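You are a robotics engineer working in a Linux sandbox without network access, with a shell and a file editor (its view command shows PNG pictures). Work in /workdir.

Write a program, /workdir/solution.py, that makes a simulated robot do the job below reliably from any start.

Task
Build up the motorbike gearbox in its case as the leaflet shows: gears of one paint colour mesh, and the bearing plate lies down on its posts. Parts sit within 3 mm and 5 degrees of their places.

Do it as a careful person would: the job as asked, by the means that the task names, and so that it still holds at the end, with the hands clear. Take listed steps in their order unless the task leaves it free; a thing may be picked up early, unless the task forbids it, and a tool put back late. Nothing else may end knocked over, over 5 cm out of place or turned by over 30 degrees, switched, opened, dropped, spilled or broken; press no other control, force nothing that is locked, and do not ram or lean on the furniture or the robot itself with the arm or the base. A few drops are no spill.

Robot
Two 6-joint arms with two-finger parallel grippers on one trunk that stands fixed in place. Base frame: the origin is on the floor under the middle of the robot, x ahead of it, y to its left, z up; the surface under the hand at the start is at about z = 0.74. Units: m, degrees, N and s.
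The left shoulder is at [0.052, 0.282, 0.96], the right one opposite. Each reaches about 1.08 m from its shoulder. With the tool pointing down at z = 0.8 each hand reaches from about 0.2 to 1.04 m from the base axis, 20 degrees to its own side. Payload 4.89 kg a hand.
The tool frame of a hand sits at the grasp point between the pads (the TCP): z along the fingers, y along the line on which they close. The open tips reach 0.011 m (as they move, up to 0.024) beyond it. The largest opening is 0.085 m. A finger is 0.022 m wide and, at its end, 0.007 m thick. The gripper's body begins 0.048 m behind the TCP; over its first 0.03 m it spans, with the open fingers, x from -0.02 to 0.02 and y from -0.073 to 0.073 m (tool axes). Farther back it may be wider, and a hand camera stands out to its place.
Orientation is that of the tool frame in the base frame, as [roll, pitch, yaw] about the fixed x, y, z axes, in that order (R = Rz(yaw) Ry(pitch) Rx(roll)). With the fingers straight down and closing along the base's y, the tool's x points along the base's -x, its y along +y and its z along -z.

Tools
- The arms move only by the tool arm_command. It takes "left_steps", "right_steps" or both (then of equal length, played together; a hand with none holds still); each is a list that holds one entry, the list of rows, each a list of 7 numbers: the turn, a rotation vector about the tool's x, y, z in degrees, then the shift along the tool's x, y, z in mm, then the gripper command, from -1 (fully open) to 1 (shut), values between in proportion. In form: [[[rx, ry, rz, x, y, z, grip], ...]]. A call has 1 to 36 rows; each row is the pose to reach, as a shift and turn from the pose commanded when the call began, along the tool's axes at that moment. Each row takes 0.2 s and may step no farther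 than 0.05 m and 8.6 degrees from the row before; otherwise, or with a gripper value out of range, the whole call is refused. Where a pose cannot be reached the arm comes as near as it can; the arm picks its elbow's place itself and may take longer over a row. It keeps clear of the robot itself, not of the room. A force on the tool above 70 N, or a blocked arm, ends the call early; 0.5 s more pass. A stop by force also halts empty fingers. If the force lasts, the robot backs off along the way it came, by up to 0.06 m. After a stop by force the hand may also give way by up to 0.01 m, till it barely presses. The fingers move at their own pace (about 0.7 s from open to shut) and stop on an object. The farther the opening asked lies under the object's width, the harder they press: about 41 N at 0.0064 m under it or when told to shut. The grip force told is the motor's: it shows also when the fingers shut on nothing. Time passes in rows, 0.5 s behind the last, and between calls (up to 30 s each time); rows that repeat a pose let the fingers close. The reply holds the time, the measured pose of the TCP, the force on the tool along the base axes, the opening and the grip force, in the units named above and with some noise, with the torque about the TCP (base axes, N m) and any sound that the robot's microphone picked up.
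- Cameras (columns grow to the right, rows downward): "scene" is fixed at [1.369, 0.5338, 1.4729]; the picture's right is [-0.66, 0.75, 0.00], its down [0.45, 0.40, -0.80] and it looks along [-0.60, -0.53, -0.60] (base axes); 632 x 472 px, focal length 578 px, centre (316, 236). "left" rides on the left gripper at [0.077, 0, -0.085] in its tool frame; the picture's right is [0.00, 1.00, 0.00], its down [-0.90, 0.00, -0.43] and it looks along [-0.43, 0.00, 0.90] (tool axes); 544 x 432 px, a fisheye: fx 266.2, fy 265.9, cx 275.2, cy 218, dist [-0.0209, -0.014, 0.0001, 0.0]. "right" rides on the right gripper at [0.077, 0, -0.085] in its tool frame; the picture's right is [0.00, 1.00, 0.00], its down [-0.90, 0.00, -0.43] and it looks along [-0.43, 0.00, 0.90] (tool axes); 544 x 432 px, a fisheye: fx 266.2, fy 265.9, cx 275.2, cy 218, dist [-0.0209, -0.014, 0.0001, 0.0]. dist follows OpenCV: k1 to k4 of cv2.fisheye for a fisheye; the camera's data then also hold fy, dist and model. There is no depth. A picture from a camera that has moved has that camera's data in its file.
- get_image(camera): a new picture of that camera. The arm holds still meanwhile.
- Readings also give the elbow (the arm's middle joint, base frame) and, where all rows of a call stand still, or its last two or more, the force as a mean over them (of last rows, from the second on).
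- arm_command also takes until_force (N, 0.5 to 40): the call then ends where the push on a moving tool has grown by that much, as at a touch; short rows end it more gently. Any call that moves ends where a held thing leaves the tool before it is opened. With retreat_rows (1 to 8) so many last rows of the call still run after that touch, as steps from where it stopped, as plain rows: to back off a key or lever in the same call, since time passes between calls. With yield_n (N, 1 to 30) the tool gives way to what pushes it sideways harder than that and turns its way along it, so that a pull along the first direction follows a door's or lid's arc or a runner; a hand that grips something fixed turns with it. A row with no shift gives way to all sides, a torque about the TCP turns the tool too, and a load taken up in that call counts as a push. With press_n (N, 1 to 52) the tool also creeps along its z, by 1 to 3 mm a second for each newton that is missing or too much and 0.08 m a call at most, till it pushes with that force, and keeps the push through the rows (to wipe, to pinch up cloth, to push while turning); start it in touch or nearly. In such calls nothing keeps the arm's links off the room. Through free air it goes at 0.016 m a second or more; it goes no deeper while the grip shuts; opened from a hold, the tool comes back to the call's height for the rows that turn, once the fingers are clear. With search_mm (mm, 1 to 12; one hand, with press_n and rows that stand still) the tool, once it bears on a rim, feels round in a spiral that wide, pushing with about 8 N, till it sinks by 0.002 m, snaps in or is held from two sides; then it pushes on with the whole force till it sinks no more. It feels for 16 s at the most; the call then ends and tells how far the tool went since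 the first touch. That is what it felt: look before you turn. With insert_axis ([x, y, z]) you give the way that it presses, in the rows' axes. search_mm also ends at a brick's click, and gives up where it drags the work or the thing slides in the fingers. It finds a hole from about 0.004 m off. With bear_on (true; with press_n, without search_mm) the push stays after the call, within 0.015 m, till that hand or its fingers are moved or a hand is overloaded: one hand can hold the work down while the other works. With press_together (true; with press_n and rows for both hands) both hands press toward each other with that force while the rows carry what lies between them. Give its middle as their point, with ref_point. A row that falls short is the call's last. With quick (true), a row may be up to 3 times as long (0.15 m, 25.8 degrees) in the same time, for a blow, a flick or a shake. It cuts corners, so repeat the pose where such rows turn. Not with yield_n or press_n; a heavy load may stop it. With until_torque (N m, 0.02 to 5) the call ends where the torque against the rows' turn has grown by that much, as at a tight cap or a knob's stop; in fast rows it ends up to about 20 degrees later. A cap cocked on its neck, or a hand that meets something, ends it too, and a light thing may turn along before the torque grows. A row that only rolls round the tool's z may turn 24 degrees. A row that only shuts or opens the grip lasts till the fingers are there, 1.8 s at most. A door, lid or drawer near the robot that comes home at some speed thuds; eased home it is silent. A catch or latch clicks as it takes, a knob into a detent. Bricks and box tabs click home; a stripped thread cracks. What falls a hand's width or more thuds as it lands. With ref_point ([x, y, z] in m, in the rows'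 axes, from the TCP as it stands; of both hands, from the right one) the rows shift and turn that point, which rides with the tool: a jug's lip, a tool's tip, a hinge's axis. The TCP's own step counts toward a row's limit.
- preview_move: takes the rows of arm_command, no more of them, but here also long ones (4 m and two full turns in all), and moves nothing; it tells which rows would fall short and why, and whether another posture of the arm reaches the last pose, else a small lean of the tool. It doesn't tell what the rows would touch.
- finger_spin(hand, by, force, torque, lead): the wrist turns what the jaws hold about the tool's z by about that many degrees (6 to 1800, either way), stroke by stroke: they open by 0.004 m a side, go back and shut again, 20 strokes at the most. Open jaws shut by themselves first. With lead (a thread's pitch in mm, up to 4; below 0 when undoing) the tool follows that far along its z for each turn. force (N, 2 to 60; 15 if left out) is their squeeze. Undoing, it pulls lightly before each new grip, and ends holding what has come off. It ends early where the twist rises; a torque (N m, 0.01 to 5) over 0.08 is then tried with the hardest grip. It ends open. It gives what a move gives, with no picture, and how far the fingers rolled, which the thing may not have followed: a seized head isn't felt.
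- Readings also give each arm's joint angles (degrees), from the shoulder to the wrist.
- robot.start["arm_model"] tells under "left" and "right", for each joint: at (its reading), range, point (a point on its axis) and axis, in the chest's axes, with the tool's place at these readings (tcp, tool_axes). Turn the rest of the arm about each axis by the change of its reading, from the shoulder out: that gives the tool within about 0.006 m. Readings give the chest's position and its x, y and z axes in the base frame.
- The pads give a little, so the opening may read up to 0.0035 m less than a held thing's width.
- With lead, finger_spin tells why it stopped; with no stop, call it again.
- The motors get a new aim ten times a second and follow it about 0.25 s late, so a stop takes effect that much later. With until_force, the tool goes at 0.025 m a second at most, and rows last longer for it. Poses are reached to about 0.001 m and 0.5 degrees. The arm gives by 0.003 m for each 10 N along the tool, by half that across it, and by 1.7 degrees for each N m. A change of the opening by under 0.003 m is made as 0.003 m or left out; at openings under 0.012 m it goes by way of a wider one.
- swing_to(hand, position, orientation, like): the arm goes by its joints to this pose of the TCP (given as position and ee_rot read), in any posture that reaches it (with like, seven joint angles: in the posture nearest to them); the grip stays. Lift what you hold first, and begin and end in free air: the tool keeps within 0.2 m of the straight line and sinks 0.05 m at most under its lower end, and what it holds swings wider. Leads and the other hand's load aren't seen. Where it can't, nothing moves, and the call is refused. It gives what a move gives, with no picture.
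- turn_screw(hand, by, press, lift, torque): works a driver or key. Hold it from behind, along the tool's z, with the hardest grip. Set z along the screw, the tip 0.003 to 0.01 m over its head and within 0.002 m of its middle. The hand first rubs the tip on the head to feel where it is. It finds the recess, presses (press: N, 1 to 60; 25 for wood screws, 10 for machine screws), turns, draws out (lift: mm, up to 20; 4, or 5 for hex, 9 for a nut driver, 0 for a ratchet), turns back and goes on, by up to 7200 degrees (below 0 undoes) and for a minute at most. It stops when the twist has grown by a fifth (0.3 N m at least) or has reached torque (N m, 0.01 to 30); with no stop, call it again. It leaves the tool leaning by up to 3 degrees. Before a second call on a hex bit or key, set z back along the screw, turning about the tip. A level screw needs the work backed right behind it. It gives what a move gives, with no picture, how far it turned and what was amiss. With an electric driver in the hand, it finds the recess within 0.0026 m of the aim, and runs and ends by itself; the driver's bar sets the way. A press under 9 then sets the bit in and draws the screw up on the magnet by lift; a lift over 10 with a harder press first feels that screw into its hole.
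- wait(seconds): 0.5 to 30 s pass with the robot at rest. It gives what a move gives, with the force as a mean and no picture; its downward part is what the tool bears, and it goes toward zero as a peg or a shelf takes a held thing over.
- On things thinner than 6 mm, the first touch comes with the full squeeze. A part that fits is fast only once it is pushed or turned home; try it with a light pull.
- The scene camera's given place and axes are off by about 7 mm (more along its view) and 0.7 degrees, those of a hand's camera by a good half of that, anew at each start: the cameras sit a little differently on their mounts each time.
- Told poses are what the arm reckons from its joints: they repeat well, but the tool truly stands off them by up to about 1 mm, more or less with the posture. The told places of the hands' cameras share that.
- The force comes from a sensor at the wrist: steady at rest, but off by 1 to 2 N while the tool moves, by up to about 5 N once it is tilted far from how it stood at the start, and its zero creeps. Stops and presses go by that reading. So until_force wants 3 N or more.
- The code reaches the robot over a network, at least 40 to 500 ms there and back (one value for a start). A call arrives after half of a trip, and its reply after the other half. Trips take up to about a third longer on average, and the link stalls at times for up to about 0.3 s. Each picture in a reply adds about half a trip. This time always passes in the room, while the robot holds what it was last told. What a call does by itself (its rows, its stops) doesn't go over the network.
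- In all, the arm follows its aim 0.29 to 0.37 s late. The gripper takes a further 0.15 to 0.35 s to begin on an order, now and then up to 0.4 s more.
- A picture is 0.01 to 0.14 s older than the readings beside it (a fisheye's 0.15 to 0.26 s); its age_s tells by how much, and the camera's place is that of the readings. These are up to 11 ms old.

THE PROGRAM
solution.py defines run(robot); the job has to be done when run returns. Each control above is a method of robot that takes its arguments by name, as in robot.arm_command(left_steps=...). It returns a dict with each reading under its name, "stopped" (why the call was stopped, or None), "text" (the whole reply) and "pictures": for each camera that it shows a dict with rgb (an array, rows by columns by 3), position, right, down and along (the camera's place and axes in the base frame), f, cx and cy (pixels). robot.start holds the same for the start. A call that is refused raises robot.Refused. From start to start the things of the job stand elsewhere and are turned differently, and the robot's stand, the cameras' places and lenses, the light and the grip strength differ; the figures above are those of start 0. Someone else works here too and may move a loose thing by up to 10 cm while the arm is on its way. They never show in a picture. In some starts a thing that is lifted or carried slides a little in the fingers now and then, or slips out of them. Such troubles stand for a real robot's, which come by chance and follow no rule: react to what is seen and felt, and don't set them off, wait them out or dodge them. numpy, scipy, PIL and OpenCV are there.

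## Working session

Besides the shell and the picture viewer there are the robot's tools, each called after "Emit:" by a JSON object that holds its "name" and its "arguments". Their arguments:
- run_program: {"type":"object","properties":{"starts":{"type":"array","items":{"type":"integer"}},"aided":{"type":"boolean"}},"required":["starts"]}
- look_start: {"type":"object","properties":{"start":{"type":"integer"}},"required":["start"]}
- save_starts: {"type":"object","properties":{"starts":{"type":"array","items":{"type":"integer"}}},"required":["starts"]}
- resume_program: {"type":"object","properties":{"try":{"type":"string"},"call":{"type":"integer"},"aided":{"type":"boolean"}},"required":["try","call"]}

Start 0 reads:
time_s: 0.0
left_position: [0.563, 0.2548, 1.0735]
left_ee_rot: [180.0, 0.0, -180.0]
left_contact_force: [0.0, 0.0, 0.0]
left_torque: [0.0, 0.0, 0.0]
left_finger_gap: 0.0851
left_grip_force: 0.0
left_joint angles: [3.5, 3.5, 0.0, 96.5, 100.0, 90.0, 3.5]
left_elbow: [0.0862, 0.411, 1.3839]
right_position: [0.5337, -0.1707, 1.1052]
right_ee_rot: [-179.9, 0.0, -179.9]
right_contact_force: [0.0, 0.0, 0.0]
right_torque: [0.0, 0.0, 0.0]
right_finger_gap: 0.0851
right_grip_force: 0.1
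right_joint angles: [13.3, 3.8, 0.0, 91.6, 95.4, 90.1, 13.2]
right_elbow: [0.086, -0.4068, 1.384]
chest position: [-0.0, -0.0001, 0.9601]
chest axes: [[1.0, 0.0, 0.0], [0.0, 1.0, 0.0], [0.0, 0.0, 1.0]]
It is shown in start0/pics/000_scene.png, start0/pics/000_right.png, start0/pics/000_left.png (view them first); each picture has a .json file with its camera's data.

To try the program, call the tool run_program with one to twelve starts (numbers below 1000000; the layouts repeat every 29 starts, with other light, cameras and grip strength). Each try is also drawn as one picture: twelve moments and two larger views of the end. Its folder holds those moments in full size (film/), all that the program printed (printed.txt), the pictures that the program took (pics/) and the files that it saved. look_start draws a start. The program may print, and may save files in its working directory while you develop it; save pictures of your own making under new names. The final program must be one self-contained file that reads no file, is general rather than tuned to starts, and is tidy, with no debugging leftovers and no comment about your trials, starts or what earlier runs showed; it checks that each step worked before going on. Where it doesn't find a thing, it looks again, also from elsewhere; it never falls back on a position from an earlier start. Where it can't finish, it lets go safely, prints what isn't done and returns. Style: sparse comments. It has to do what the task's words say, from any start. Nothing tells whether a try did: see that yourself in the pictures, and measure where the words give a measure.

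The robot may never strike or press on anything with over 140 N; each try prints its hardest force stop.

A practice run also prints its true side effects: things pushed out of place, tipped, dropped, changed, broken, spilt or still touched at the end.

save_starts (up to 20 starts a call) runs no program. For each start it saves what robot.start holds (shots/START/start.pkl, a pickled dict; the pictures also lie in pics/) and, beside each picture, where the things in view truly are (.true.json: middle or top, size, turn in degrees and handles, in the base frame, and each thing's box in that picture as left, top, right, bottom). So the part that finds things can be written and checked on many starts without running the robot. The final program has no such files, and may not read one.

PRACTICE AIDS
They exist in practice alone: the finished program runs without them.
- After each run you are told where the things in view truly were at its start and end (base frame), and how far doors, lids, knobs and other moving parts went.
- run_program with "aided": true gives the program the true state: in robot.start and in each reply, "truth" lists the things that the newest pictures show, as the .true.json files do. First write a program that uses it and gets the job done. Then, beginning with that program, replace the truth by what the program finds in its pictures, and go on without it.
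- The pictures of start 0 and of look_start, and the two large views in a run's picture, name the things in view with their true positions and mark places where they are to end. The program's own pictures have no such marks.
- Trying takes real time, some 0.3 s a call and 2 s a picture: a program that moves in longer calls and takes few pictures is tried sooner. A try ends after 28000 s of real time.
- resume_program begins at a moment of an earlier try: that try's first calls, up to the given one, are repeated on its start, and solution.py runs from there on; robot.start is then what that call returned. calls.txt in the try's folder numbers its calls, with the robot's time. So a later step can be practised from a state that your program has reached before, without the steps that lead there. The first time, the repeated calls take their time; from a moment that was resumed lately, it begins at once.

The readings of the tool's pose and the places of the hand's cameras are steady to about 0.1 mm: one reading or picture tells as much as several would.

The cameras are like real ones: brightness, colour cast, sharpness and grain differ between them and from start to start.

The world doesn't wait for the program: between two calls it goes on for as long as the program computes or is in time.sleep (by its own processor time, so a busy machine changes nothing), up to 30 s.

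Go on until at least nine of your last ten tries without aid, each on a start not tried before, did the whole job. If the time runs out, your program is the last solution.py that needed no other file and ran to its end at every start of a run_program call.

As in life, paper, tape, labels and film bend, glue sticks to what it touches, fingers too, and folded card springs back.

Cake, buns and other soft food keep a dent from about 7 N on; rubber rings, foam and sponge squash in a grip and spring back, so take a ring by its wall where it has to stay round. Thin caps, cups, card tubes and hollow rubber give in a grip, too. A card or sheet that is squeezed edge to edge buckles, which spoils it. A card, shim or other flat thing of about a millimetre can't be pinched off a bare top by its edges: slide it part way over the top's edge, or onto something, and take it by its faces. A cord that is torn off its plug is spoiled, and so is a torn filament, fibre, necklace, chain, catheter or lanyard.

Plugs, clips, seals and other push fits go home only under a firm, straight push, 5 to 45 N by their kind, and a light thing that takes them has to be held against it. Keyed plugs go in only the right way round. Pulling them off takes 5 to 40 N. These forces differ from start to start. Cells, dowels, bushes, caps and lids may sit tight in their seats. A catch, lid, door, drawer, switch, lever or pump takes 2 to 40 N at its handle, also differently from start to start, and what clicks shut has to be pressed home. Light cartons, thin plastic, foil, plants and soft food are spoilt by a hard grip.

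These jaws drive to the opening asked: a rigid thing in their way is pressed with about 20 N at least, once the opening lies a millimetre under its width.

```bash
cd /workdir; ls -laR . | head -50; for f in start0/pics/*.json; do echo $f; cat $f; echo; done; nproc; free -g; python3 -V; pip list 2>/dev/null
```

```text
.:
total 16
drwxr-xr-x  4 agent agent 4096 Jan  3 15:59 .
drwxr-xr-x 22 root  root  4096 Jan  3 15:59 ..
drwxr-xr-x  2 agent agent 4096 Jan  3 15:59 pics
drwxr-xr-x  3 agent agent 4096 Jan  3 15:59 start0

./pics:
total 8
drwxr-xr-x 2 agent agent 4096 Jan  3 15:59 .
drwxr-xr-x 4 agent agent 4096 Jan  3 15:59 ..

./start0:
total 12
drwxr-xr-x 3 agent agent 4096 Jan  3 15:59 .
drwxr-xr-x 4 agent agent 4096 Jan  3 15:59 ..
drwxr-xr-x 2 agent agent 4096 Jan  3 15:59 pics

./start0/pics:
total 1244
drwxr-xr-x 2 agent agent   4096 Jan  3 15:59 .
drwxr-xr-x 3 agent agent   4096 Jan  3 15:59 ..
-rw-r--r-- 1 agent agent    267 Jan  1  1970 000_left.json
-rw-r--r-- 1 agent agent 369993 Jan  1  1970 000_left.png
-rw-r--r-- 1 agent agent    269 Jan  1  1970 000_right.json
-rw-r--r-- 1 agent agent 382577 Jan  1  1970 000_right.png
-rw-r--r-- 1 agent agent    195 Jan  1  1970 000_scene.json
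-rw-r--r-- 1 agent agent 494634 Jan  1  1970 000_scene.png
start0/pics/000_left.json
{"position": [0.4869, 0.2542, 1.1579], "right": [-0.0018, 1.0, 0.001], "down": [0.9029, 0.0012, 0.4299], "along": [0.4299, 0.0017, -0.9029], "f": 266.2, "cx": 275.2, "cy": 218.0, "fy": 265.9, "dist": [-0.0209, -0.014, 0.0001, 0.0], "model": "fisheye", "age_s": 0.211}
start0/pics/000_right.json
{"position": [0.4559, -0.172, 1.1893], "right": [-0.0022, 1.0, -0.0004], "down": [0.9027, 0.0022, 0.4302], "along": [0.4302, 0.0006, -0.9027], "f": 266.2, "cx": 275.2, "cy": 218.0, "fy": 265.9, "dist": [-0.0209, -0.014, 0.0001, 0.0], "model": "fisheye", "age_s": 0.173}
start0/pics/000_scene.json
{"position": [1.369, 0.5338, 1.4729], "right": [-0.6637, 0.748, 0.0], "down": [0.4486, 0.398, -0.8002], "along": [-0.5986, -0.5311, -0.5997], "f": 578.0, "cx": 316.0, "cy": 236.0, "age_s": 0.077}
2
               total        used        free      shared  buff/cache   available
Mem:               3           0           3           0           0           3
Swap:              0           0           0
Python 3.13.15
```

View /workdir/start0/pics/000_scene.png

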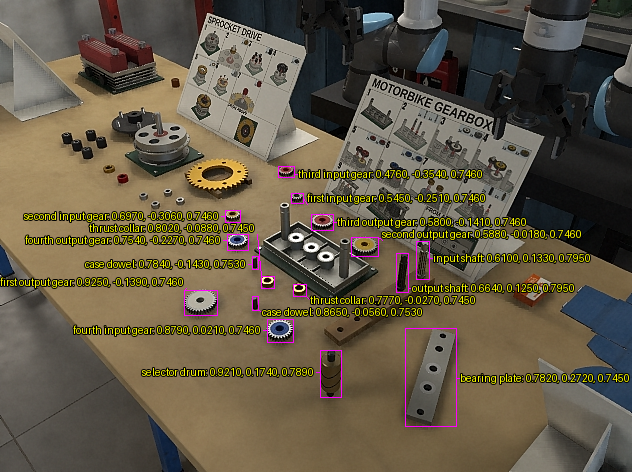

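View /workdir/start0/pics/000_right.png

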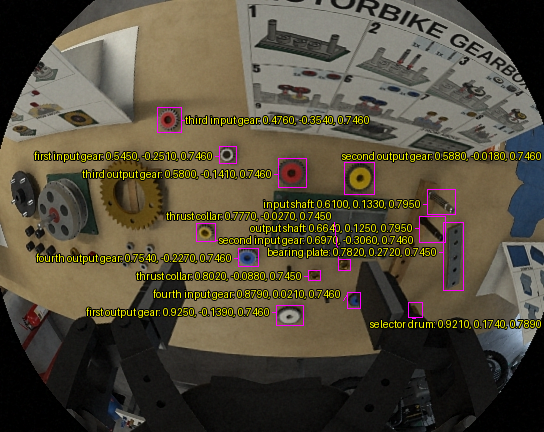

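View /workdir/start0/pics/000_left.png

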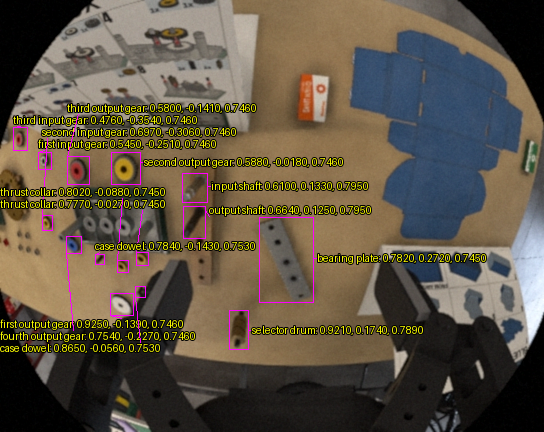

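Emit:
{"name": "save_starts", "arguments": {"starts": [0,1,2,3,4,5,6,7,8,9,10,11,12,13,14,15,16,17,18,19]}}

```text
shots/0: start.pkl, pics/000_scene.true.json, pics/000_right.true.json, pics/000_left.true.json
shots/1: start.pkl, pics/000_scene.true.json, pics/000_right.true.json, pics/000_left.true.json
shots/2: start.pkl, pics/000_scene.true.json, pics/000_right.true.json, pics/000_left.true.json
shots/3: start.pkl, pics/000_scene.true.json, pics/000_right.true.json, pics/000_left.true.json
shots/4: start.pkl, pics/000_scene.true.json, pics/000_right.true.json, pics/000_left.true.json
shots/5: start.pkl, pics/000_scene.true.json, pics/000_right.true.json, pics/000_left.true.json
shots/6: start.pkl, pics/000_scene.true.json, pics/000_right.true.json, pics/000_left.true.json
shots/7: start.pkl, pics/000_scene.true.json, pics/000_right.true.json, pics/000_left.true.json
shots/8: start.pkl, pics/000_scene.true.json, pics/000_right.true.json, pics/000_left.true.json
shots/9: start.pkl, pics/000_scene.true.json, pics/000_right.true.json, pics/000_left.true.json
shots/10: start.pkl, pics/000_scene.true.json, pics/000_right.true.json, pics/000_left.true.json
shots/11: start.pkl, pics/000_scene.true.json, pics/000_right.true.json, pics/000_left.true.json
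shots/12: start.pkl, pics/000_scene.true.json, pics/000_right.true.json, pics/000_left.true.json
shots/13: start.pkl, pics/000_scene.true.json, pics/000_right.true.json, pics/000_left.true.json
shots/14: start.pkl, pics/000_scene.true.json, pics/000_right.true.json, pics/000_left.true.json
shots/15: start.pkl, pics/000_scene.true.json, pics/000_right.true.json, pics/000_left.true.json
shots/16: start.pkl, pics/000_scene.true.json, pics/000_right.true.json, pics/000_left.true.json
shots/17: start.pkl, pics/000_scene.true.json, pics/000_right.true.json, pics/000_left.true.json
shots/18: start.pkl, pics/000_scene.true.json, pics/000_right.true.json, pics/000_left.true.json
shots/19: start.pkl, pics/000_scene.true.json, pics/000_right.true.json, pics/000_left.true.json
```

```bash
cd /workdir; ls shots shots/0 shots/0/pics; cat shots/0/pics/*scene*.true.json; python3 -c "
import pickle
d=pickle.load(open('shots/0/start.pkl','rb'))
for k,v in d.items():
    if k!='pictures': print(k,':',v)
print({k:{kk:(vv if kk!='rgb' else vv.shape) for kk,vv in v.items()} for k,v in d['pictures'].items()})
import cv2,scipy,numpy;print(cv2.__version__,scipy.__version__,numpy.__version__)
"; python3 -c "import matplotlib"; python3 -c "import torch"; python3 -c "import sklearn"; which gcc cc
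```

```text
shots:
0
1
10
11
12
13
14
15
16
17
18
19
2
3
4
5
6
7
8
9

shots/0:
pics
start.pkl

shots/0/pics:
000_left.json
000_left.png
000_left.true.json
000_right.json
000_right.png
000_right.true.json
000_scene.json
000_scene.png
000_scene.true.json
{"time_s": 0.0, "things": [{"name": "input shaft", "centre": [0.61, 0.133, 0.795], "size": [0.019, 0.019, 0.098], "yaw": 82.0, "tilt": 0, "foot_top_z": [0.746, 0.844], "box": [416, 241, 429, 279]}, {"name": "output shaft", "centre": [0.664, 0.125, 0.795], "size": [0.019, 0.019, 0.098], "yaw": 82.0, "tilt": 0, "foot_top_z": [0.746, 0.844], "box": [396, 253, 408, 292]}, {"name": "selector drum", "centre": [0.921, 0.174, 0.789], "size": [0.03, 0.03, 0.098], "yaw": -124.0, "tilt": 0, "foot_top_z": [0.74, 0.838], "box": [320, 350, 341, 397]}, {"name": "first input gear", "centre": [0.545, -0.251, 0.746], "size": [0.028, 0.028, 0.012], "yaw": -178.0, "tilt": 0, "foot_top_z": [0.74, 0.752], "box": [291, 193, 303, 203]}, {"name": "first output gear", "centre": [0.925, -0.139, 0.746], "size": [0.059, 0.059, 0.012], "yaw": 167.0, "tilt": 0, "foot_top_z": [0.74, 0.752], "box": [184, 290, 217, 315]}, {"name": "second input gear", "centre": [0.697, -0.306, 0.746], "size": [0.034, 0.033, 0.012], "yaw": 141.0, "tilt": 0, "foot_top_z": [0.74, 0.752], "box": [225, 210, 240, 222]}, {"name": "second output gear", "centre": [0.588, -0.018, 0.746], "size": [0.054, 0.054, 0.012], "yaw": -135.0, "tilt": 0, "foot_top_z": [0.74, 0.752], "box": [351, 237, 378, 256]}, {"name": "third input gear", "centre": [0.476, -0.354, 0.746], "size": [0.039, 0.039, 0.012], "yaw": -78.0, "tilt": 0, "foot_top_z": [0.74, 0.752], "box": [278, 166, 294, 177]}, {"name": "third output gear", "centre": [0.58, -0.141, 0.746], "size": [0.049, 0.049, 0.012], "yaw": 57.0,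 "tilt": 0, "foot_top_z": [0.74, 0.752], "box": [311, 214, 333, 230]}, {"name": "fourth input gear", "centre": [0.879, 0.021, 0.746], "size": [0.045, 0.046, 0.012], "yaw": 153.0, "tilt": 0, "foot_top_z": [0.74, 0.752], "box": [267, 319, 293, 342]}, {"name": "fourth output gear", "centre": [0.754, -0.227, 0.746], "size": [0.042, 0.042, 0.012], "yaw": 151.0, "tilt": 0, "foot_top_z": [0.74, 0.752], "box": [227, 234, 248, 250]}, {"name": "thrust collar", "centre": [0.777, -0.027, 0.745], "size": [0.024, 0.023, 0.01], "yaw": -24.0, "tilt": 0, "foot_top_z": [0.74, 0.75], "box": [293, 284, 306, 296]}, {"name": "case dowel", "centre": [0.865, -0.056, 0.753], "size": [0.01, 0.01, 0.026], "yaw": 180.0, "tilt": 0, "foot_top_z": [0.74, 0.766], "box": [252, 296, 258, 310]}, {"name": "thrust collar", "centre": [0.802, -0.088, 0.745], "size": [0.024, 0.023, 0.01], "yaw": -178.0, "tilt": 0, "foot_top_z": [0.74, 0.75], "box": [261, 276, 274, 288]}, {"name": "case dowel", "centre": [0.784, -0.143, 0.753], "size": [0.01, 0.01, 0.026], "yaw": -119.0, "tilt": 0, "foot_top_z": [0.74, 0.766], "box": [252, 256, 258, 269]}, {"name": "bearing plate", "centre": [0.782, 0.272, 0.745], "size": [0.192, 0.04, 0.01], "yaw": 20.0, "tilt": 0, "foot_top_z": [0.74, 0.75], "box": [405, 328, 456, 426]}]}stopped : None
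text : time_s: 0.0
left_position: [0.563, 0.2548, 1.0735]
left_ee_rot: [180.0, 0.0, -180.0]
left_contact_force: [0.0, 0.0, 0.0]
left_torque: [0.0, 0.0, 0.0]
left_finger_gap: 0.0851
left_grip_force: 0.0
left_joint angles: [3.5, 3.5, 0.0, 96.5, 100.0, 90.0, 3.5]
left_elbow: [0.0862, 0.411, 1.3839]
right_position: [0.5337, -0.1707, 1.1052]
right_ee_rot: [-179.9, 0.0, -179.9]
right_contact_force: [0.0, 0.0, 0.0]
right_torque: [0.0, 0.0, 0.0]
right_finger_gap: 0.0851
right_grip_force: 0.1
right_joint angles: [13.3, 3.8, 0.0, 91.6, 95.4, 90.1, 13.2]
right_elbow: [0.086, -0.4068, 1.384]
chest position: [-0.0, -0.0001, 0.9601]
chest axes: [[1.0, 0.0, 0.0], [0.0, 1.0, 0.0], [0.0, 0.0, 1.0]]
time_s : 0.0
left_position : [0.563, 0.2548, 1.0735]
left_ee_rot : [180.0, 0.0, -180.0]
left_contact_force : [0.0, 0.0, 0.0]
left_torque : [0.0, 0.0, 0.0]
left_finger_gap : 0.0851
left_grip_force : 0.0
left_joint angles : [3.5, 3.5, 0.0, 96.5, 100.0, 90.0, 3.5]
left_elbow : [0.0862, 0.411, 1.3839]
right_position : [0.5337, -0.1707, 1.1052]
right_ee_rot : [-179.9, 0.0, -179.9]
right_contact_force : [0.0, 0.0, 0.0]
right_torque : [0.0, 0.0, 0.0]
right_finger_gap : 0.0851
right_grip_force : 0.1
right_joint angles : [13.3, 3.8, 0.0, 91.6, 95.4, 90.1, 13.2]
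right_elbow : [0.086, -0.4068, 1.384]
chest position : [-0.0, -0.0001, 0.9601]
chest axes : [[1.0, 0.0, 0.0], [0.0, 1.0, 0.0], [0.0, 0.0, 1.0]]
arm_model : {'left': {'at': [3.52, 3.54, 0.0, 96.53, 100.04, 90.0, 3.55], 'range': [[-170.0, 170.0], [-95.0, 112.0], [0.0, 0.0], [2.0, 164.0], [-66.0, 273.0], [-170.0, 170.0], [-175.0, 175.0]], 'point': [[0.06, 0.42, 0.0], [0.0515, 0.2823, 0.0], [0.0515, 0.2823, 0.0], [0.0858, 0.4114, 0.4242], [0.471, 0.3877, 0.3556], [0.4632, 0.261, 0.3556], [0.563, 0.2548, 0.2555]], 'axis': [[0.0, 0.0, -1.0], [0.0613, 0.9981, 0.0], [0.0, 0.0, 0.0], [0.0613, 0.9981, 0.0], [-0.0613, -0.9981, 0.0], [0.9981, -0.0613, -0.0007], [0.0007, -0.0001, 1.0]], 'slides': [False, False, False, False, False, False, False], 'tcp': [0.5629, 0.2548, 0.1135], 'tool_axes': [[-1.0, -0.0005, 0.0007], [-0.0005, 1.0, 0.0001], [-0.0007, 0.0001, -1.0]]}, 'right': {'at': [13.27, 3.78, 0.0, 91.61, 95.37, 90.07, 13.21], 'range': [[-170.0, 170.0], [-95.0, 112.0], [0.0, 0.0], [2.0, 164.0], [-66.0, 273.0], [-170.0, 170.0], [-175.0, 175.0]], 'point': [[0.06, -0.42, 0.0], [0.0283, -0.2857, 0.0], [0.0283, -0.2857, 0.0], [0.0857, -0.4068, 0.4241], [0.4655, -0.3172, 0.3872], [0.4364, -0.1936, 0.3872], [0.5337, -0.1708, 0.2872]], 'axis': [[0.0, 0.0, 1.0], [-0.2295, 0.9733, 0.0], [0.0, 0.0, 0.0], [-0.2295, 0.9733, 0.0], [0.2295, -0.9733, 0.0], [-0.9733, -0.2295, 0.0004], [-0.0001, -0.0013, -1.0]], 'slides': [False, False, False, False, False, False, False], 'tcp': [0.5337, -0.1709, 0.1452], 'tool_axes': [[-1.0, -0.0009, 0.0001], [-0.0009, 1.0, -0.0013], [-0.0001, -0.0013, -1.0]]}}
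{'scene': {'position': array([1.369 , 0.5338, 1.4729]), 'right': array([-0.6637,  0.748 ,  0.    ]), 'down': array([ 0.4486,  0.398 , -0.8002]), 'along': array([-0.5986, -0.5311, -0.5997]), 'f': 578.0, 'cx': 316.0, 'cy': 236.0, 'age_s': 0.077, 'rgb': (472, 632, 3)}, 'right': {'position': array([ 0.4559, -0.172 ,  1.1893]), 'right': array([-2.2e-03,  1.0e+00, -4.0e-04]), 'down': array([0.9027, 0.0022, 0.4302]), 'along': array([ 4.302e-01,  6.000e-04, -9.027e-01]), 'f': 266.2, 'cx': 275.2, 'cy': 218.0, 'fy': 265.9, 'dist': array([-0.0209, -0.014 ,  0.0001,  0.    ]), 'model': 'fisheye', 'age_s': 0.173, 'rgb': (432, 544, 3)}, 'left': {'position': array([0.4869, 0.2542, 1.1579]), 'right': array([-0.0018,  1.    ,  0.001 ]), 'down': array([0.9029, 0.0012, 0.4299]), 'along': array([ 0.4299,  0.0017, -0.9029]), 'f': 266.2, 'cx': 275.2, 'cy': 218.0, 'fy': 265.9, 'dist': array([-0.0209, -0.014 ,  0.0001,  0.    ]), 'model': 'fisheye', 'age_s': 0.211, 'rgb': (432, 544, 3)}}
4.12.0 1.16.1 2.3.5Traceback (most recent call last):
  File "<string>", line 1, in <module>
    import matplotlib
ModuleNotFoundError: No module named 'matplotlib'
Traceback (most recent call last):
  File "<string>", line 1, in <module>
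    import torch
ModuleNotFoundError: No module named 'torch'
Traceback (most recent call last):
  File "<string>", line 1, in <module>
    import sklearn
ModuleNotFoundError: No module named 'sklearn'
which: no gcc in (/usr/local/sbin:/usr/local/bin:/usr/sbin:/usr/bin:/sbin:/bin)
which: no cc in (/usr/local/sbin:/usr/local/bin:/usr/sbin:/usr/bin:/sbin:/bin)
```

Emit:
{"name": "save_starts", "arguments": {"starts": [20,21,22,23,24,25,26,27,28,29,30,58]}}

```text
shots/20: start.pkl, pics/000_scene.true.json, pics/000_right.true.json, pics/000_left.true.json
shots/21: start.pkl, pics/000_scene.true.json, pics/000_right.true.json, pics/000_left.true.json
shots/22: start.pkl, pics/000_scene.true.json, pics/000_right.true.json, pics/000_left.true.json
shots/23: start.pkl, pics/000_scene.true.json, pics/000_right.true.json, pics/000_left.true.json
shots/24: start.pkl, pics/000_scene.true.json, pics/000_right.true.json, pics/000_left.true.json
shots/25: start.pkl, pics/000_scene.true.json, pics/000_right.true.json, pics/000_left.true.json
shots/26: start.pkl, pics/000_scene.true.json, pics/000_right.true.json, pics/000_left.true.json
shots/27: start.pkl, pics/000_scene.true.json, pics/000_right.true.json, pics/000_left.true.json
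shots/28: start.pkl, pics/000_scene.true.json, pics/000_right.true.json, pics/000_left.true.json
shots/29: start.pkl, pics/000_scene.true.json, pics/000_right.true.json, pics/000_left.true.json
shots/30: start.pkl, pics/000_scene.true.json, pics/000_right.true.json, pics/000_left.true.json
shots/58: start.pkl, pics/000_scene.true.json, pics/000_right.true.json, pics/000_left.true.json
```

```bash
cd /workdir; mkdir -p v; cat > mont.py <<'E'
import sys,cv2,numpy as np
def mont(files,out,cols=2,scale=1.0,labels=True):
    ims=[cv2.imread(f) if isinstance(f,str) else f for f in files]
    ims=[cv2.resize(i,None,fx=scale,fy=scale,interpolation=cv2.INTER_AREA if scale<1 else cv2.INTER_CUBIC) for i in ims]
    h=max(i.shape[0] for i in ims); w=max(i.shape[1] for i in ims)
    rows=(len(ims)+cols-1)//cols
    M=np.zeros((rows*h,cols*w,3),np.uint8)
    for k,i in enumerate(ims):
        r,c=divmod(k,cols); M[r*h:r*h+i.shape[0],c*w:c*w+i.shape[1]]=i
        if labels and isinstance(files[k],str): cv2.putText(M,files[k][-34:],(c*w+3,r*h+14),0,0.45,(0,255,0),1)
    cv2.imwrite(out,M)
if __name__=='__main__':
    mont(sys.argv[4:],sys.argv[1],int(sys.argv[2]),float(sys.argv[3]))
E
python3 mont.py v/a.png 3 1 shots/{0,1,2,3,4,5,6,7,8}/pics/000_scene.png; python3 mont.py v/b.png 1 2.5 shots/0/pics/000_scene.png
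```

```text
(no output)
```

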